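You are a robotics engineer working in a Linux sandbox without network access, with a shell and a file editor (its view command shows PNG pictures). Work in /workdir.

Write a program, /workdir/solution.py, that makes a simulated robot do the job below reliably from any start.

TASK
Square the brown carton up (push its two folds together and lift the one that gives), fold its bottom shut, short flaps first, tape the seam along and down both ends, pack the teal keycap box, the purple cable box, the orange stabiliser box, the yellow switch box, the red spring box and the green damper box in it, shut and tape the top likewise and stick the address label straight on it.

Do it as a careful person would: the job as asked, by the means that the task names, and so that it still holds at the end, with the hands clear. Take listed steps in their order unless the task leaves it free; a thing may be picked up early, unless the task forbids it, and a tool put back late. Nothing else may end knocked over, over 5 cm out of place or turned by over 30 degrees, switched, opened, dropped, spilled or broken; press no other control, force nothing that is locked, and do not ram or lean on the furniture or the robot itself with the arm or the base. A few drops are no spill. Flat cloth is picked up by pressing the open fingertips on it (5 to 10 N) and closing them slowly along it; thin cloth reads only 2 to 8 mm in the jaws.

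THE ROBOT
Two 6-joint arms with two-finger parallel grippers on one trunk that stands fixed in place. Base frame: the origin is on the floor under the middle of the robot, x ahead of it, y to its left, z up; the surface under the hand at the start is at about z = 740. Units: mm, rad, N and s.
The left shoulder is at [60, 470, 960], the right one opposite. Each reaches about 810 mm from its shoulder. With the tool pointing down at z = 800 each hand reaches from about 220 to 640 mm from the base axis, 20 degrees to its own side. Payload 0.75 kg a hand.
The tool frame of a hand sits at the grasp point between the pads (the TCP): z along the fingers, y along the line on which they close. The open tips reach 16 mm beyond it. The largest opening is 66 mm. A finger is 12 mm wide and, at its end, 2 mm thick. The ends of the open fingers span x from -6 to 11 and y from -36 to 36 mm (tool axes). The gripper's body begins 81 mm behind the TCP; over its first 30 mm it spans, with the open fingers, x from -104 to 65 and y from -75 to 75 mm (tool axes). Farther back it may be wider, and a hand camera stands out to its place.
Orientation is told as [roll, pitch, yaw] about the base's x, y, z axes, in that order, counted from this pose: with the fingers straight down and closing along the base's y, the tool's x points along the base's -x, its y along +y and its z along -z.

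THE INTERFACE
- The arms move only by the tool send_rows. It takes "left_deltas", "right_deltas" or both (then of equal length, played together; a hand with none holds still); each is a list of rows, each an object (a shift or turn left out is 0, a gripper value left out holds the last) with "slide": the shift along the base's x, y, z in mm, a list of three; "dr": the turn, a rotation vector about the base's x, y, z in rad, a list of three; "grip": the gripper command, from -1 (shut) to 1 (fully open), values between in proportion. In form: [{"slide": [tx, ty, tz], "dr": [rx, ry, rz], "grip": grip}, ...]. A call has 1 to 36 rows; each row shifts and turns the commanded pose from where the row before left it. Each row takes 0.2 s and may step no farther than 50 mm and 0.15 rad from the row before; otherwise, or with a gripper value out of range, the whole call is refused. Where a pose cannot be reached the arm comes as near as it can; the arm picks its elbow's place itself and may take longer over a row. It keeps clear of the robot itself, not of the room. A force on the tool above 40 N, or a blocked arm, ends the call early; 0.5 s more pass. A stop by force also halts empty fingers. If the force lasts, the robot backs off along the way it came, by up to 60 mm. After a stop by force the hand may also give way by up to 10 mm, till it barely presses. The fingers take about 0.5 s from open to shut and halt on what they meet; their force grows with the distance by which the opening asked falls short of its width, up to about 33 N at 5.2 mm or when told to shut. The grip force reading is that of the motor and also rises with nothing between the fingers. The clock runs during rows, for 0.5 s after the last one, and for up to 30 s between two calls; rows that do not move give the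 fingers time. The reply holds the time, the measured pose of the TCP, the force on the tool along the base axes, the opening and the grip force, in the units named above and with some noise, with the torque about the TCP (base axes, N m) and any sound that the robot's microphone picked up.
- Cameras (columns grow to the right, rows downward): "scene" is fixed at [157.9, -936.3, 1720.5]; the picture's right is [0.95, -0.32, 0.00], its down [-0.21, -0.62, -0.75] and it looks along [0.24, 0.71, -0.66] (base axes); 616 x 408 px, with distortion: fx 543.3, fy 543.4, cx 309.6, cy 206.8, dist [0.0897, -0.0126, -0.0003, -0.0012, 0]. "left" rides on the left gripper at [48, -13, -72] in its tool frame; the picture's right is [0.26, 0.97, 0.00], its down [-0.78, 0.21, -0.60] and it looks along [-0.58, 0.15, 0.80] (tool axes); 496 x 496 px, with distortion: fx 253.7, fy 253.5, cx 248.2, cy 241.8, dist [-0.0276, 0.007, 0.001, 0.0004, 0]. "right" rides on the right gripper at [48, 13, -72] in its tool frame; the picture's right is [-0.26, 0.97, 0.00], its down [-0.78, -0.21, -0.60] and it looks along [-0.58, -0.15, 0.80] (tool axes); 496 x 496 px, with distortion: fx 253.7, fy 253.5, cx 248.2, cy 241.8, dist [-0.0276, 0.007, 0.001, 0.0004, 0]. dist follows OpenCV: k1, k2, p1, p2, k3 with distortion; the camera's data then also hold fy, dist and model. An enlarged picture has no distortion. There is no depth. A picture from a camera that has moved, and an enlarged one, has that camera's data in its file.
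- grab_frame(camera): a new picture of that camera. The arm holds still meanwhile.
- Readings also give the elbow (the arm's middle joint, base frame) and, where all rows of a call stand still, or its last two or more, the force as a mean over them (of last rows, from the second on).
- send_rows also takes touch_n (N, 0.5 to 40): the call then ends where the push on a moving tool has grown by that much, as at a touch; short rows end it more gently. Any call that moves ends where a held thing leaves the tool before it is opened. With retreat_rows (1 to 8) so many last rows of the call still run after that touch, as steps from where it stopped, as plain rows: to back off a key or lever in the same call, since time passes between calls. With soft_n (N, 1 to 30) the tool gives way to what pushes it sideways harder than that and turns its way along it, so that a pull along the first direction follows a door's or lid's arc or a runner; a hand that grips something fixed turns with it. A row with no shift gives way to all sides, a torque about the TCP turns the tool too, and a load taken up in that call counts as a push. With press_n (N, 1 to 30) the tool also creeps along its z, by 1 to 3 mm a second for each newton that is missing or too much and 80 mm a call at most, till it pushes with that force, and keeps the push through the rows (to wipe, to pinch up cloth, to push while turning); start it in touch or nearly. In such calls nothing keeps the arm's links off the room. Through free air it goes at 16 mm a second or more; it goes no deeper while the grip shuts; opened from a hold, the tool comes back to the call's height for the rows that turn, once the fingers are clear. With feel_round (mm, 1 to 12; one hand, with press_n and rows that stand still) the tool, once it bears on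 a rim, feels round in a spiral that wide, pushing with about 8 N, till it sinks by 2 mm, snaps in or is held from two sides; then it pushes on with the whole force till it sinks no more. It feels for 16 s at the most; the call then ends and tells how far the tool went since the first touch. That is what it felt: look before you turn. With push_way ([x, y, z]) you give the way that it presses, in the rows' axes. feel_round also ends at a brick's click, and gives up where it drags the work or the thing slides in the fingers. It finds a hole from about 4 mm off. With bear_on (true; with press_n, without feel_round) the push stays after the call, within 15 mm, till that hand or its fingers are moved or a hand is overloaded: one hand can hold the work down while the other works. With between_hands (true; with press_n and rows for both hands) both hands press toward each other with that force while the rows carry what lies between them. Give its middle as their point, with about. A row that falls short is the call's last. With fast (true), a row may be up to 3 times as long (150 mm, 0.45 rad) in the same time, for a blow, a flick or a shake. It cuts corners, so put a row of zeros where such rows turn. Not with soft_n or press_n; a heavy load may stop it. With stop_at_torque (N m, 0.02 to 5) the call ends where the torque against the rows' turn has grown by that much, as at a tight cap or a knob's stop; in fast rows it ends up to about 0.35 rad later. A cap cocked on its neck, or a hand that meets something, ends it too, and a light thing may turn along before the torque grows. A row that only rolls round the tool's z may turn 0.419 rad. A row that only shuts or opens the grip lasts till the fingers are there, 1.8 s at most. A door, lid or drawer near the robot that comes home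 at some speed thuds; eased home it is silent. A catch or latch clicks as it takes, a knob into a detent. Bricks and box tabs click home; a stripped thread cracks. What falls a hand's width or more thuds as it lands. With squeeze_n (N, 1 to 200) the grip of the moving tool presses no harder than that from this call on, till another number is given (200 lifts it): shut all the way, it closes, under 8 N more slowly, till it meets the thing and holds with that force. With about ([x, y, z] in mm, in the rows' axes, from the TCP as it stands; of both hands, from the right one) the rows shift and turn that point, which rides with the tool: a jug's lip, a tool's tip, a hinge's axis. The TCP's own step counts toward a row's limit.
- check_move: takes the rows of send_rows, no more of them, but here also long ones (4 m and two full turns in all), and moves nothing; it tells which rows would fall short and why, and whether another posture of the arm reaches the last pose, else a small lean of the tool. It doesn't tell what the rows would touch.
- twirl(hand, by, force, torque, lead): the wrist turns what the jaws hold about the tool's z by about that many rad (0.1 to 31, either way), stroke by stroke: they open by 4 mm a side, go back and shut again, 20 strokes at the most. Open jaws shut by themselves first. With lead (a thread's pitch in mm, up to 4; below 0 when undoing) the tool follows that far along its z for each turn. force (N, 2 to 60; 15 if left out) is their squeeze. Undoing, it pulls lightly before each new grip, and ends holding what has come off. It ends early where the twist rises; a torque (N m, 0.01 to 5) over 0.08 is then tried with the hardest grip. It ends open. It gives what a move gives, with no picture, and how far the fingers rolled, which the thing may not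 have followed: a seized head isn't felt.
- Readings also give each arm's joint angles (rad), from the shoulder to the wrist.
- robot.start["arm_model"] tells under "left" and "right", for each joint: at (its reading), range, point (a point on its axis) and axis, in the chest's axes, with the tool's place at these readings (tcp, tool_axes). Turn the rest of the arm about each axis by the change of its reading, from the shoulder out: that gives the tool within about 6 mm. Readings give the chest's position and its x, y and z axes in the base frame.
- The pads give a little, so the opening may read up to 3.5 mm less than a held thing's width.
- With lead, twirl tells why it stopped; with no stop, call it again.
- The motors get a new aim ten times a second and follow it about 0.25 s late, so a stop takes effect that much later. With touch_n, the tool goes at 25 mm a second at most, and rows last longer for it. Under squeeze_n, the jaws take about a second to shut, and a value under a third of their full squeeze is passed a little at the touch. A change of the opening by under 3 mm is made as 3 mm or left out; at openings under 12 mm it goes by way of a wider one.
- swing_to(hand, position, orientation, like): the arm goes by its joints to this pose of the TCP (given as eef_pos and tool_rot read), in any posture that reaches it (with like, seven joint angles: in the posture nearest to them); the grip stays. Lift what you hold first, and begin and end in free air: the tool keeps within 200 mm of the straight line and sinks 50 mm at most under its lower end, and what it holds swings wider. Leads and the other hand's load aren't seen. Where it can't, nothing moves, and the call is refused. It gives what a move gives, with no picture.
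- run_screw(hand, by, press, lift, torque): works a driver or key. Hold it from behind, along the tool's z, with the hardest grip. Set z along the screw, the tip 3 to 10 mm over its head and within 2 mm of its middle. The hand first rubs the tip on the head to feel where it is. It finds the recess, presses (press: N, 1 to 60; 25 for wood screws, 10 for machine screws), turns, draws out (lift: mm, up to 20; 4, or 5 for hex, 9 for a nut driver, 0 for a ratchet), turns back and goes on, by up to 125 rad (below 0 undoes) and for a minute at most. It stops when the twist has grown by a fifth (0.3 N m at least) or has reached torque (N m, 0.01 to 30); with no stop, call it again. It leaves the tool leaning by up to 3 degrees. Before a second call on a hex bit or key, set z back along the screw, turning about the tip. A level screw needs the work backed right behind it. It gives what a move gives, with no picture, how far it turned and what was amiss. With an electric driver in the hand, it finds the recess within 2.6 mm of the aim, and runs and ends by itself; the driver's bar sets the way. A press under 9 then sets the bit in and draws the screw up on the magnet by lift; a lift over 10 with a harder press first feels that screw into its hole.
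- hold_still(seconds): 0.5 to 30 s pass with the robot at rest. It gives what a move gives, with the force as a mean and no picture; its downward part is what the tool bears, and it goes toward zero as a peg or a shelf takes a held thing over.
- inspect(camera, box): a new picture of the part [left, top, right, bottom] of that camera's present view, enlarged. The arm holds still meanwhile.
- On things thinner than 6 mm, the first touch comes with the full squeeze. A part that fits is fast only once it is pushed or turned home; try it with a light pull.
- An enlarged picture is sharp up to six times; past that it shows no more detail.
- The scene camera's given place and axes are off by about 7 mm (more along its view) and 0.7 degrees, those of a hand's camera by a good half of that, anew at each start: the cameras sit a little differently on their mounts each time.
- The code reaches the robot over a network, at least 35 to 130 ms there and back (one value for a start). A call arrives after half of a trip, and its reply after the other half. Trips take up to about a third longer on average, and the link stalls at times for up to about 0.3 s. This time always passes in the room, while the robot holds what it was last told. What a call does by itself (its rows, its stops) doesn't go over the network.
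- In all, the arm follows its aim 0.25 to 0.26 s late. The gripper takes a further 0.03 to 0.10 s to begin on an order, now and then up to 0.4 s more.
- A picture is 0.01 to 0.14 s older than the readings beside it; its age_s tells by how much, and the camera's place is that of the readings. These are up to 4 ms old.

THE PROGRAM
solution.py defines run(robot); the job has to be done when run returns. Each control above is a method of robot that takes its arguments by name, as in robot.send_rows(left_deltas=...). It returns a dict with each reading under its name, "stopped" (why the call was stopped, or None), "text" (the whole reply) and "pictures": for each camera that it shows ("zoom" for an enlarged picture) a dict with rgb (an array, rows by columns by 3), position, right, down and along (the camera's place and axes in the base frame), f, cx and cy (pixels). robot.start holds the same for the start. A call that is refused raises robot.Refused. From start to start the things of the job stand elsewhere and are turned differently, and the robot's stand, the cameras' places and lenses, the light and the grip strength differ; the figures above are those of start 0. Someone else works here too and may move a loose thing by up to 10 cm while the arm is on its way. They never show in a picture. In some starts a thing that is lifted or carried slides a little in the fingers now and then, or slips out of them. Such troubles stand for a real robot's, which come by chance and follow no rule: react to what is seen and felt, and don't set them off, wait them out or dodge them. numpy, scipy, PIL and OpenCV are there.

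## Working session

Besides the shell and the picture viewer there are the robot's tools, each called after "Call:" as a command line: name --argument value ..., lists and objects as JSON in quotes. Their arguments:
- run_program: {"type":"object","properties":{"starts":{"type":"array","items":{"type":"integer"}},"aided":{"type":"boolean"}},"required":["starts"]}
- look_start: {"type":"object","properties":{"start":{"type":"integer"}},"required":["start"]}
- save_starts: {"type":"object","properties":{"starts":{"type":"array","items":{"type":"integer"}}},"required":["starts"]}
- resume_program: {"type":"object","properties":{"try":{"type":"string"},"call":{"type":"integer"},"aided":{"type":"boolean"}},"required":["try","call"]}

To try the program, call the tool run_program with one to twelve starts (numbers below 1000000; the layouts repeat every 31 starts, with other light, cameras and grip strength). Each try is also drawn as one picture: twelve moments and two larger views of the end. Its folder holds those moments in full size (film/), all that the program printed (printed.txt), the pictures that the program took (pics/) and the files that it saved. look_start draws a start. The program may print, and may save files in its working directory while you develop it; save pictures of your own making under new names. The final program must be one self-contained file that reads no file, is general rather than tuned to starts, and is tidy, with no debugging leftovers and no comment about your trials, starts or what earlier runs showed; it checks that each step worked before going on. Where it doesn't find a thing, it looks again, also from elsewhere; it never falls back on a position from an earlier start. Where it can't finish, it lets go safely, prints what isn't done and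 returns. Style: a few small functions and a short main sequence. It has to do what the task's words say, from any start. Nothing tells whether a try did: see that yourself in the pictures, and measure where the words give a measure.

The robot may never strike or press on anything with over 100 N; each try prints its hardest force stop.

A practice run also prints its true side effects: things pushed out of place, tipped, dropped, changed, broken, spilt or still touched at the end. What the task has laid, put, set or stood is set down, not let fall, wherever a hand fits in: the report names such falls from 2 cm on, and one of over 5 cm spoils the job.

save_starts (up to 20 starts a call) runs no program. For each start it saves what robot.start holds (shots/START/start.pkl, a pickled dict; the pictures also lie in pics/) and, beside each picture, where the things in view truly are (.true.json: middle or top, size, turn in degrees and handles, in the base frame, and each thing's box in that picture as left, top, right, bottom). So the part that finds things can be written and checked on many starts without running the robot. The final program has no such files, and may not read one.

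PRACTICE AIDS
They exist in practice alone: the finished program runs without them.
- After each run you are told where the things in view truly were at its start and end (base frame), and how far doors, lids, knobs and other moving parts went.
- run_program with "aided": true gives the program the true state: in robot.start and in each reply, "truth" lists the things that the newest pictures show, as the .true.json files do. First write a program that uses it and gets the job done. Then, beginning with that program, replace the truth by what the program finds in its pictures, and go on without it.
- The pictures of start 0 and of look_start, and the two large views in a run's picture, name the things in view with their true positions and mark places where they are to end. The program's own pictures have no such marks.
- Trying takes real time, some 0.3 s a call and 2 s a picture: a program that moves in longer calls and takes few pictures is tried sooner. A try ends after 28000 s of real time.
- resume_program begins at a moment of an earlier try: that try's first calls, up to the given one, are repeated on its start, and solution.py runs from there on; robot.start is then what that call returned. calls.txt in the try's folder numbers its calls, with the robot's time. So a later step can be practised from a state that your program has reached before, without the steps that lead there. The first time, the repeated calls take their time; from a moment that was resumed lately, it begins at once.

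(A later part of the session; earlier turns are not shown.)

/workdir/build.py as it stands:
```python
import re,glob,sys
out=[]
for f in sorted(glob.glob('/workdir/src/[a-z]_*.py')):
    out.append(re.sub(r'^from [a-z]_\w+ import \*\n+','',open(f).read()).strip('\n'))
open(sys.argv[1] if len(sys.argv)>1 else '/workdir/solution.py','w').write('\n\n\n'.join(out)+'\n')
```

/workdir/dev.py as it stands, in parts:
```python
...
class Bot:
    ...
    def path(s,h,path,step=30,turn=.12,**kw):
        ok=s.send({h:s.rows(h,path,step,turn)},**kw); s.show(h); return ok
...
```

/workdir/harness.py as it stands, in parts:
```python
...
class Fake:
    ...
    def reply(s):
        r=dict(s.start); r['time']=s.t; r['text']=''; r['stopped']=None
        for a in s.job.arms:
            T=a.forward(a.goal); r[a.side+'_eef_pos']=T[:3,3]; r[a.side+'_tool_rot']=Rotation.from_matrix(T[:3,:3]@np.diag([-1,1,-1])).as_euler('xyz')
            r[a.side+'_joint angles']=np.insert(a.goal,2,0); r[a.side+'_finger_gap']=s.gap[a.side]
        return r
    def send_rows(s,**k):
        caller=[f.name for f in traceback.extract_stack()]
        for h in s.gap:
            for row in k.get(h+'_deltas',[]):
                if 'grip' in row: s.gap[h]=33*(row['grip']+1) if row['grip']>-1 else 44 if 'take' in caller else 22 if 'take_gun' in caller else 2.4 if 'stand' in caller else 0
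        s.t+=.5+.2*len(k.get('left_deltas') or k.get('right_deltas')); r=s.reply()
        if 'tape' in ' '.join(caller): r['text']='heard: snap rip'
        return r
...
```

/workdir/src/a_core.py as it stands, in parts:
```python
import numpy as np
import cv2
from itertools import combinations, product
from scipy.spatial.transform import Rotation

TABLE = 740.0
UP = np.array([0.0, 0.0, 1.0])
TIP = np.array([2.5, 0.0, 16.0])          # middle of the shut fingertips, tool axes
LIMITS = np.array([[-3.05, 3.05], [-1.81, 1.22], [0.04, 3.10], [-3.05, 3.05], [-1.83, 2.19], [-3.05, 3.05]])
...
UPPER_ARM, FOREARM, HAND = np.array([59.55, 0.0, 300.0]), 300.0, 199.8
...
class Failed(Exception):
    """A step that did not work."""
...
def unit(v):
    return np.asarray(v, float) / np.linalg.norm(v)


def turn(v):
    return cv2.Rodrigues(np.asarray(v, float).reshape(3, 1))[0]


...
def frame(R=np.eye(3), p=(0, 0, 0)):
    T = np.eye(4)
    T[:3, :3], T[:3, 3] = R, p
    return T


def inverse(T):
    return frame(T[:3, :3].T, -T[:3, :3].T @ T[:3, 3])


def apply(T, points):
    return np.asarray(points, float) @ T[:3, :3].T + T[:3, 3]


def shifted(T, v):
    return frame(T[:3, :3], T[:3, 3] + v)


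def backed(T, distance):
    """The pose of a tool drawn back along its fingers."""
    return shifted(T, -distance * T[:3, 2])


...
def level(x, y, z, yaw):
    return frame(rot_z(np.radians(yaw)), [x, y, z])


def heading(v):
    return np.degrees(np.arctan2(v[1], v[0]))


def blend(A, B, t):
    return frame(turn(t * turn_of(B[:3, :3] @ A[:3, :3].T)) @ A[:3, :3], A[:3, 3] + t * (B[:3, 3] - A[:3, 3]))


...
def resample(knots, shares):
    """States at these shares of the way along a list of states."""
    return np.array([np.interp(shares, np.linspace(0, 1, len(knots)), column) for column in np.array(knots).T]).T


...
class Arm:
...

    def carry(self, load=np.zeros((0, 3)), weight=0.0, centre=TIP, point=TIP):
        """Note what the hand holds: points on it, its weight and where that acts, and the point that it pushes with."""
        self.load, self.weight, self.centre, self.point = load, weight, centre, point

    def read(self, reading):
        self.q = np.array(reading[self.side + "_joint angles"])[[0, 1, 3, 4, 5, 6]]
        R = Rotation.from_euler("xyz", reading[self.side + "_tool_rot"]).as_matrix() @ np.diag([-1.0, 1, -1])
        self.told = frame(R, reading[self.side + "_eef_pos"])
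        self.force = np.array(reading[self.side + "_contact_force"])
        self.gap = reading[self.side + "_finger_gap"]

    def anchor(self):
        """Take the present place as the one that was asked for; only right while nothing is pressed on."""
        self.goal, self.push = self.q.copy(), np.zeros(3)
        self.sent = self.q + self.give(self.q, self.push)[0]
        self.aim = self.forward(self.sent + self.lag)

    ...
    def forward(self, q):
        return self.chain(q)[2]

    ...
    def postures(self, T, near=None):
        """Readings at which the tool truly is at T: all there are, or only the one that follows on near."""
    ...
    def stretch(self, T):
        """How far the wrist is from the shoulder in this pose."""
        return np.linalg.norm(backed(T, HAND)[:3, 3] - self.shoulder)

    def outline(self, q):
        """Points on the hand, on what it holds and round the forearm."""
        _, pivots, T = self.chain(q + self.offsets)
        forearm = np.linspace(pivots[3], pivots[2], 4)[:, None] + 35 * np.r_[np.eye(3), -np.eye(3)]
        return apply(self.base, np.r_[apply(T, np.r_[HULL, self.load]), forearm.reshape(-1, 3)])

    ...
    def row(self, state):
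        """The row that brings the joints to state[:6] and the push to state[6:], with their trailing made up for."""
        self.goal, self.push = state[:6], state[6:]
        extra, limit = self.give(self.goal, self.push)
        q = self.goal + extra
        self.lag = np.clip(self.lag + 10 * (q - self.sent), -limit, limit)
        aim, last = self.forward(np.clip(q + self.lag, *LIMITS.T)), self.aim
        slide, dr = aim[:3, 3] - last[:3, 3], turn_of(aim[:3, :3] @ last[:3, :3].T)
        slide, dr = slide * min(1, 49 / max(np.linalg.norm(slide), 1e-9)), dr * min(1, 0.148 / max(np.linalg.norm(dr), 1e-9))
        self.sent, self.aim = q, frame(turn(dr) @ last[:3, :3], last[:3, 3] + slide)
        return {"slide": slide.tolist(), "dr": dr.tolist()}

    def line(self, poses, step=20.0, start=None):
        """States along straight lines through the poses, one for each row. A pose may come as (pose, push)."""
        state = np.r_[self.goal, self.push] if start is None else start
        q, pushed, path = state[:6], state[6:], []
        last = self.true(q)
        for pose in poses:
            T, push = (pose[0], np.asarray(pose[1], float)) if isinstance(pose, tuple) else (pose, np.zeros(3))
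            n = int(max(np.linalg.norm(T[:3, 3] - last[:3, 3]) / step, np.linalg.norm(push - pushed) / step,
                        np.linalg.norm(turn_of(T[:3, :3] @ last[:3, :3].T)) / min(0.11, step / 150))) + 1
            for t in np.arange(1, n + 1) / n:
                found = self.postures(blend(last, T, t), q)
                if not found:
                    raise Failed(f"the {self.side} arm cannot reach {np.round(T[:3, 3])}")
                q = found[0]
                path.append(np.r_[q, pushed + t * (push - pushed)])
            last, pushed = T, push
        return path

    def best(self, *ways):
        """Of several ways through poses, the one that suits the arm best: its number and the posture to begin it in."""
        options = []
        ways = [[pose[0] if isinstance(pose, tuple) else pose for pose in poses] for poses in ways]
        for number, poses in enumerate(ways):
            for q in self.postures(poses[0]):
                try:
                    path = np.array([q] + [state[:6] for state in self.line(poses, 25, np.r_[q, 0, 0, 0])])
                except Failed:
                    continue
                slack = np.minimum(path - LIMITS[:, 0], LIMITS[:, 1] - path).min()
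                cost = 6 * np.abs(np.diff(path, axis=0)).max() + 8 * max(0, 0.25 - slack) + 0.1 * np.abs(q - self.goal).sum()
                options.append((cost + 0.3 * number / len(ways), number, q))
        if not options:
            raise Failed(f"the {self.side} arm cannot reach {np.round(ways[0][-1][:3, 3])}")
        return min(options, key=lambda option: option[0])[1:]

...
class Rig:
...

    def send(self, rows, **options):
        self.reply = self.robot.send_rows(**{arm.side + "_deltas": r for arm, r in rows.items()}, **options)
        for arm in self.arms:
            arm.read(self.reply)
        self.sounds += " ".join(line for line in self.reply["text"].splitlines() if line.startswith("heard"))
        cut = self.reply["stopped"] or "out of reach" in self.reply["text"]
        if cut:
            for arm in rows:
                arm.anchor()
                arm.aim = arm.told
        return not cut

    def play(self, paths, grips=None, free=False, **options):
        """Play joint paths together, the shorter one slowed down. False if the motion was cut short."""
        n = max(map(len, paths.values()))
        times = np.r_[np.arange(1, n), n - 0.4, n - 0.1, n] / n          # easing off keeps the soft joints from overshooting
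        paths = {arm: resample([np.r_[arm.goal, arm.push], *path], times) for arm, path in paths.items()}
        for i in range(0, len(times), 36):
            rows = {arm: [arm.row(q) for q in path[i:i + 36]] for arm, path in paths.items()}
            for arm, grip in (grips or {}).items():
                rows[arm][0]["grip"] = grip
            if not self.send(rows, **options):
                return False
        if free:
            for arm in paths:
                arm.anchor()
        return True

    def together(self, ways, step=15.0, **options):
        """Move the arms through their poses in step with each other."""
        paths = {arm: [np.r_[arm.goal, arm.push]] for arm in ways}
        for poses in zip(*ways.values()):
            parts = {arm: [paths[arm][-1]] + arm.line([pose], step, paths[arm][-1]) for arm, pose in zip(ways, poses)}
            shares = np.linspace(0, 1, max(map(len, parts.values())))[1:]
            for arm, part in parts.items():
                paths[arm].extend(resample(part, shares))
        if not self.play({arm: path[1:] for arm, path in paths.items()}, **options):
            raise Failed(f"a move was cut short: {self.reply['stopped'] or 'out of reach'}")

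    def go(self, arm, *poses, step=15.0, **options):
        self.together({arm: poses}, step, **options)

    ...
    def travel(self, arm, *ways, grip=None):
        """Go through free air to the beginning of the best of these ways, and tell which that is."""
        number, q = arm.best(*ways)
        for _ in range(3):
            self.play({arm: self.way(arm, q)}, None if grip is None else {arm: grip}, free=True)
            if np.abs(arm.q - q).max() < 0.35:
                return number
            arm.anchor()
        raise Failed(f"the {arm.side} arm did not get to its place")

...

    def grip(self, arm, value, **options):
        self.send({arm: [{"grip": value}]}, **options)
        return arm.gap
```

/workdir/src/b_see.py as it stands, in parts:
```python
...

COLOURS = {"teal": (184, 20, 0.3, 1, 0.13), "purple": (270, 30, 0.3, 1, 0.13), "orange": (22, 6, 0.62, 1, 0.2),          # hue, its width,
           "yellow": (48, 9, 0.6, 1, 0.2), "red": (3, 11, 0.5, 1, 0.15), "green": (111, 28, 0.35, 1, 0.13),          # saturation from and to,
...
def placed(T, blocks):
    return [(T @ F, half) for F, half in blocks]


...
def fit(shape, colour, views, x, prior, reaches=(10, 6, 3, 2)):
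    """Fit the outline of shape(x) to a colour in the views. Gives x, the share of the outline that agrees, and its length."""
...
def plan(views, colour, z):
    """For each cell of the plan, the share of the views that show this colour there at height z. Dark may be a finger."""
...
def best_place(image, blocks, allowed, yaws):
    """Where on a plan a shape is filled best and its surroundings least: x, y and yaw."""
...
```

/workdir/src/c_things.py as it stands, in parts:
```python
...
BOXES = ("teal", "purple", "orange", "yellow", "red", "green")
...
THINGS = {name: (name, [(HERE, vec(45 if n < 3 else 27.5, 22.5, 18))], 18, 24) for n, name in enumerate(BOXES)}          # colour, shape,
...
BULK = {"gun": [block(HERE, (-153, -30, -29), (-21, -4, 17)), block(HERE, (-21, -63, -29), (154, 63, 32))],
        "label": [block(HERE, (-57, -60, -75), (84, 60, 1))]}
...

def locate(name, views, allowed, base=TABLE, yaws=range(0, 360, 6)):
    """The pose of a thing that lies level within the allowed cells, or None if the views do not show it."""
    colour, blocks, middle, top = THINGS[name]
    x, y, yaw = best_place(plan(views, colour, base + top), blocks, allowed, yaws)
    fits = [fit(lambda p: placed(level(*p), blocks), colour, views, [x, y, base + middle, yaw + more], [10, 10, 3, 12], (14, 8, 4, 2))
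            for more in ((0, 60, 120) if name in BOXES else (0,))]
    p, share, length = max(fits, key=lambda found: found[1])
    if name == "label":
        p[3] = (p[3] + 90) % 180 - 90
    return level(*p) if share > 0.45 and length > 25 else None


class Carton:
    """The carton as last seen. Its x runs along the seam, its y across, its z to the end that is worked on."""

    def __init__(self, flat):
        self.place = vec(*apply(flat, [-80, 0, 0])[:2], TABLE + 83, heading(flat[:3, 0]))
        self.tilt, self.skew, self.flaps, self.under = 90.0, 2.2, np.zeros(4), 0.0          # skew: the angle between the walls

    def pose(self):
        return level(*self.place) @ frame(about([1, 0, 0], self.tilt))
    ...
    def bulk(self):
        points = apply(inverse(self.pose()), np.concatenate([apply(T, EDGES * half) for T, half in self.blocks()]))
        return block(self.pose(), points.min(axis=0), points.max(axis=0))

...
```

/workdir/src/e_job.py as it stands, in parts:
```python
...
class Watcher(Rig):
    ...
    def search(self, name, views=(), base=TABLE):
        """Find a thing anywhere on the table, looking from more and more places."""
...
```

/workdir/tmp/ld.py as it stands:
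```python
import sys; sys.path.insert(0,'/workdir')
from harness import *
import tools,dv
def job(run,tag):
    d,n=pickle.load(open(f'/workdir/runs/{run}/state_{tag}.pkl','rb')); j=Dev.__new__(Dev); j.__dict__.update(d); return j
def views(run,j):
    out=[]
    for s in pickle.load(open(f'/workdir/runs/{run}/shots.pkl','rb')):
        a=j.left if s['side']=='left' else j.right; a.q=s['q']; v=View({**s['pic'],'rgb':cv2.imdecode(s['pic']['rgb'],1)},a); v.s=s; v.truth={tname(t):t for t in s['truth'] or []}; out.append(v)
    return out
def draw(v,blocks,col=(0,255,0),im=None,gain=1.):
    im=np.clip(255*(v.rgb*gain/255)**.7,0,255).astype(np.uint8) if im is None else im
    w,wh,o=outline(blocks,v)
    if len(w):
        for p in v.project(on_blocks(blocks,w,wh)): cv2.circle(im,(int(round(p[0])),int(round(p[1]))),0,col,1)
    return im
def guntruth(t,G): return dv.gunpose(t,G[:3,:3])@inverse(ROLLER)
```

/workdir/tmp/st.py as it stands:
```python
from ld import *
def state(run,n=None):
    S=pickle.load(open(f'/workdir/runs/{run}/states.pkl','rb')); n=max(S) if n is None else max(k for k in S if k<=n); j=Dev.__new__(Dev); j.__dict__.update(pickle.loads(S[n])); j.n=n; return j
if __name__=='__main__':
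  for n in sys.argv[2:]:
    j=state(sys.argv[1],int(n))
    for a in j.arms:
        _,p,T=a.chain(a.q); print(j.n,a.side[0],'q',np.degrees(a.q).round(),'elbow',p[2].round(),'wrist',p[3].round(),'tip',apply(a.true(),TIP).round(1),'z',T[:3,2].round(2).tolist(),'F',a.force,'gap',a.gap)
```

View /workdir/tmp/m.png

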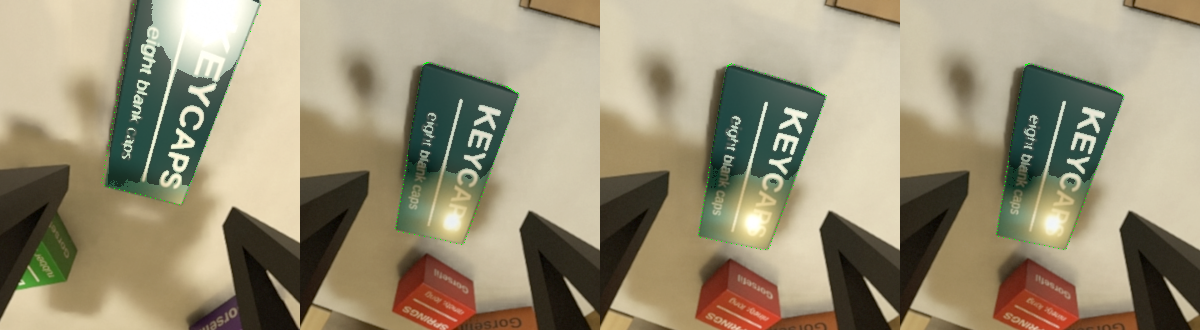

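```bash
cd /workdir && sed -n 33,50p runs/087_start8/calls.txt | tr '\n' ';'; cd tmp; python3 st.py 087_start8 36 37 38 39 40 41 42 43 | grep ' l ' | cut -c1-4,85-200; sed -n 50,62p ../runs/087_start18/calls.txt | tr '\n' ';';  python3 st.py 087_start18 47 48 49 50 51 52 53 54| grep ' r ' | cut -c1-4,85-200; grep -n "52[0-9]\.\|53[0-9]\." ../runs/087_start11/calls.txt | tr '\n' ';';  python3 st.py 087_start11 196 197 198 199 200 201 202 203 | grep ' l ' | cut -c1-4,85-200
```

```text
33 61.3 s send_rows;34 63.9 s send_rows;35 64.1 s grab_frame;36 65.5 s send_rows;37 67.3 s send_rows;38 68.5 s send_rows;39 69.7 s send_rows;40 71.8 s send_rows;41 73.0 s send_rows;42 73.1 s grab_frame;43 75.5 s send_rows;44 75.6 s grab_frame;45 78.6 s send_rows;46 78.7 s grab_frame;47 80.2 s send_rows;48 82.0 s send_rows;49 83.5 s send_rows;50 85.6 s send_rows;36 l1015.] tip [443.7 365.6 799.8] z [0.01, -0.04, -1.0] F [ 1.9 -1.7  3.7] gap 65.6
37 l1.] tip [442.9 365.1 755.5] z [0.0, -0.03, -1.0] F [ 2.  -0.9  3.2] gap 65.6
37 l1.] tip [442.9 365.1 755.5] z [0.0, -0.03, -1.0] F [ 2.  -0.9  3.2] gap 65.6
37 l1.] tip [442.9 365.1 755.5] z [0.0, -0.03, -1.0] F [ 2.  -0.9  3.2] gap 65.6
40 l1040.] tip [442.1 364.9 824.4] z [-0.0, -0.04, -1.0] F [-0.6 -0.1 -4.6] gap 66.0
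41 l1029.] tip [444.6 365.6 814.3] z [0.01, -0.04, -1.0] F [2.1 0.1 3.3] gap 66.0
41 l1029.] tip [444.6 365.6 814.3] z [0.01, -0.04, -1.0] F [2.1 0.1 3.3] gap 66.0
43 l1145.] tip [322.1 399.7 934.8] z [0.22, -0.1, -0.97] F [ 8.  -2.8 -1. ] gap 66.0
50 88.0 s send_rows;51 90.1 s send_rows;52 91.3 s send_rows;53 92.5 s send_rows;54 93.8 s send_rows;55 93.8 s grab_frame;56 95.5 s send_rows;57 97.3 s send_rows;58 98.8 s send_rows;59 101.4 s send_rows;60 104.8 s send_rows;61 104.8 s grab_frame;62 106.7 s send_rows;46 r 999.] tip [ 604.8 -116.7  806.9] z [0.49, 0.05, -0.87] F [-12.6  -8.7   2.1] gap 66.0
48 r 986.] tip [ 611.5 -116.4  793.9] z [0.49, 0.05, -0.87] F [-13.2 -10.1   1.1] gap 66.0
49 r 948.] tip [ 633.3 -114.4  755.5] z [0.49, 0.05, -0.87] F [-13.9 -11.2   2.9] gap 66.0
49 r 948.] tip [ 633.3 -114.4  755.5] z [0.49, 0.05, -0.87] F [-13.9 -11.2   2.9] gap 66.0
51 r1008.] tip [ 604.5 -116.7  816.6] z [0.5, 0.05, -0.87] F [-1.2 -0.9 -1.1] gap 0.0
51 r1008.] tip [ 604.5 -116.7  816.6] z [0.5, 0.05, -0.87] F [-1.2 -0.9 -1.1] gap 0.0
53 r1026.] tip [ 605.7 -113.7  836.6] z [0.51, 0.07, -0.86] F [10.8  7.9 -2.3] gap 65.7
54 r 996.] tip [ 603.8 -116.6  804.4] z [0.49, 0.05, -0.87] F [-8.9 -6.   2.1] gap 65.7
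195:195 521.2 s send_rows;196:196 522.7 s send_rows;197:197 524.6 s send_rows;198:198 525.9 s send_rows;199:199 525.9 s grab_frame;200:200 528.3 s send_rows;201:201 531.8 s send_rows;202:202 531.8 s grab_frame;203:203 535.1 s send_rows;204:204 536.5 s send_rows;205:205 537.6 s send_rows;195 70.] tip [406.2 491.4 752.5] z [-0.02, 0.0, -1.0] F [1.6 0.6 3.3] gap 65.5
197  1040.] tip [406.5 493.  823.5] z [-0.02, 0.01, -1.0] F [-0.6  0.3 -5.9] gap 43.0
198  1040.] tip [406.5 493.  823.5] z [-0.02, 0.01, -1.0] F [ 0.2 -0.1 -5.7] gap 43.0
198  1040.] tip [406.5 493.  823.5] z [-0.02, 0.01, -1.0] F [ 0.2 -0.1 -5.7] gap 43.0
200   385. 1111.] tip [462.9 379.3 895.2] z [0.07, -0.01, -1.0] F [ 4.  -0.2  1.4] gap 0.0
201    71. 1143.] tip [397.1  65.1 925.4] z [-0.0, 0.01, -1.0] F [-8.5 10.3 -3. ] gap 0.0
201    71. 1143.] tip [397.1  65.1 925.4] z [-0.0, 0.01, -1.0] F [-8.5 10.3 -3. ] gap 0.0
203  64. 993.] tip [397.4  59.3 775.2] z [-0.0, 0.01, -1.0] F [ 2.  -2.1  3.2] gap 0.0
```

```bash
cd /workdir && cp -r src tmp/src_v1 && python3 - <<'E'
p='src/a_core.py'; s=open(p).read()
def rep(a,b,c=1):
    global s
    assert s.count(a)>=1,a
    s=s.replace(a,b)
rep("import numpy as np\nimport cv2\nfrom itertools import combinations, product\n","import re\nfrom itertools import combinations, product\n\nimport cv2\nimport numpy as np\n")
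rep('''    def carry(self, load=np.zeros((0, 3)), weight=0.0, centre=TIP, point=TIP):
        """Note what the hand holds: points on it, its weight and where that acts, and the point that it pushes with."""
        self.load, self.weight, self.centre, self.point = load, weight, centre, point
''','''    def carry(self, name=None, hold=np.eye(4), points=np.zeros((0, 3)), weight=0.0, centre=TIP, point=TIP):
        """Note what the hand holds and the tool's pose on it; on the thing: its outline, its centre and where it pushes."""
        self.holds, self.hold, self.weight = name, hold, weight
        self.load, self.centre, self.point = (apply(inverse(hold), p) for p in (points, centre, point))
''')
rep("self.goal, self.push = self.q.copy(), np.zeros(3)\n","self.goal, self.push, self.rise = self.q.copy(), np.zeros(3), 0\n")
rep("aim, last = self.forward(np.clip(q + self.lag, *LIMITS.T)), self.aim","aim, last = shifted(self.forward(np.clip(q + self.lag, *LIMITS.T)), self.rise * UP), self.aim")
rep('''    def outline(self, q):''','''    def eased(self, T):
        """The pose, leaning a little toward the shoulder if the arm would else be too short for it."""
        pivot, wrist = apply(T, self.point), backed(T, HAND)[:3, 3]
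        axis = np.cross(wrist - pivot, unit(self.shoulder - wrist))
        lean = np.clip((self.stretch(T) - 593) / np.linalg.norm(axis), 0, 0.3)
        return frame(turn(lean * unit(axis)), pivot) @ shifted(T, -pivot)

    def outline(self, q):''')
rep("found = self.postures(blend(last, T, t), q)","found = self.postures(self.eased(blend(last, T, t)), q)")
rep("for q in self.postures(poses[0]):","for q in self.postures(self.eased(poses[0])):")
a=s.index("    def send(self, rows"); b=s.index("    def together(")
s=s[:a]+'''    def send(self, rows, **options):
        self.reply = self.robot.send_rows(**{arm.side + "_deltas": r for arm, r in rows.items()}, **options)
        for arm in self.arms:
            arm.read(self.reply)
        self.sounds += " ".join(line for line in self.reply["text"].splitlines() if line.startswith("heard"))
        if self.reply["stopped"]:
            for arm in rows:
                arm.anchor()
                arm.aim = arm.told
            raise Failed(self.reply["stopped"].split(";")[0])

    def play(self, paths, grips=None, free=False):
        """Play joint paths together, the shorter one slowed down. An arm that falls short goes on a little higher."""
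        n = max(map(len, paths.values()))
        times = np.r_[np.arange(1, n), n - 0.4, n - 0.1, n] / n          # easing off keeps the soft joints from overshooting
        paths = {arm: resample([np.r_[arm.goal, arm.push], *path], times) for arm, path in paths.items()}
        done = 0
        while done < len(times):
            before = {arm: (arm.sent, arm.lag, arm.aim) for arm in paths}
            rows = {arm: [arm.row(state) for state in path[done:done + 36]] for arm, path in paths.items()}
            for arm, grip in (grips or {}).items():
                rows[arm][0]["grip"] = grip
            self.send(rows)
            short = re.search(r"(left|right) hand out of reach.*?row (\\d+)", self.reply["text"])
            for arm in paths if short else ():
                arm.sent, arm.lag, arm.aim = before[arm]
                for state in paths[arm][done:done + int(short[2]) - (arm.side == short[1])]:
                    arm.row(state)
                arm.rise += 5 * (arm.side == short[1])
                if arm.rise > 30:
                    raise Failed(f"the {arm.side} arm falls short")
            done += int(short[2]) - 1 if short else 36
        if free:
            for arm in paths:
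                arm.anchor()

'''+s[b:]
rep('''        if not self.play({arm: path[1:] for arm, path in paths.items()}, **options):
            raise Failed(f"a move was cut short: {self.reply['stopped'] or 'out of reach'}")
''','''        self.play({arm: path[1:] for arm, path in paths.items()}, free=free)
''')
rep("def together(self, ways, step=15.0, **options):","def together(self, ways, step=15.0, free=False):")
rep('''    def go(self, arm, *poses, step=15.0, **options):
        self.together({arm: poses}, step, **options)''','''    def go(self, arm, *poses, step=15.0, free=False):
        self.together({arm: poses}, step, free)''')
rep('''                return number
            arm.anchor()
''','''                return number
''')
rep('''    def grip(self, arm, value, **options):
        self.send({arm: [{"grip": value}]}, **options)
''','''    def grip(self, arm, value, squeeze=200):
        self.send({arm: [{"grip": value}]}, squeeze_n=squeeze)
''')
open(p,'w').write(s)

p='src/b_see.py'; s=open(p).read()
rep('"teal": (184, 20, 0.3, 1, 0.13)','"teal": (176, 28, 0.26, 1, 0.13)')
open(p,'w').write(s)

p='src/c_things.py'; s=open(p).read()
a=s.index("def locate("); b=s.index("class Carton")
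s=s[:a]+'''def bulk(name):
    """The blocks that a thing takes up."""
    return BULK.get(name, THINGS[name][1])


def locate(name, views, allowed, base=TABLE, last=None):
    """The pose of a thing that lies level within the allowed cells or near its last pose, or None if the views do not show it."""
    colour, blocks, middle, top = THINGS[name]
    x, y, yaw = best_place(plan(views, colour, base + top), blocks, allowed, range(0, 360, 6))
    guesses = [(x, y, yaw + more) for more in ((0, 60, 120) if name in BOXES else (0,))]
    if last is not None:
        guesses.append((*last[:2, 3], heading(last[:3, 0])))
    fits = [fit(lambda p: placed(level(*p), blocks), colour, views, [x, y, base + middle, yaw], [10, 10, 3, 12], (14, 8, 4, 2))
            for x, y, yaw in guesses]
    p, share, length = max(fits, key=lambda found: found[1] * found[2])
    if name != "gun":
        ahead = 0 if last is None else guesses[-1][2]
        p[3] = (p[3] - ahead + 90) % 180 - 90 + ahead
    return level(*p) if share > 0.42 and length > 25 else None


'''+s[b:]
open(p,'w').write(s)
E
grep -n "def at_fold" -A4 src/d_ways.py
```

```text
34:def at_fold(F, dip, slide=0, push=0, lift=0):
35-    """The left fingertips against the fold that stays on the table. F lies under the middle of the lowest wall."""
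36-    return F @ tip_at((slide - 117, 0, 1 + lift), pointing(0, dip, -90)), F[:3, :3] @ [push, 0, -4 * (push > 0) * (lift == 0)]
37-
38-
```

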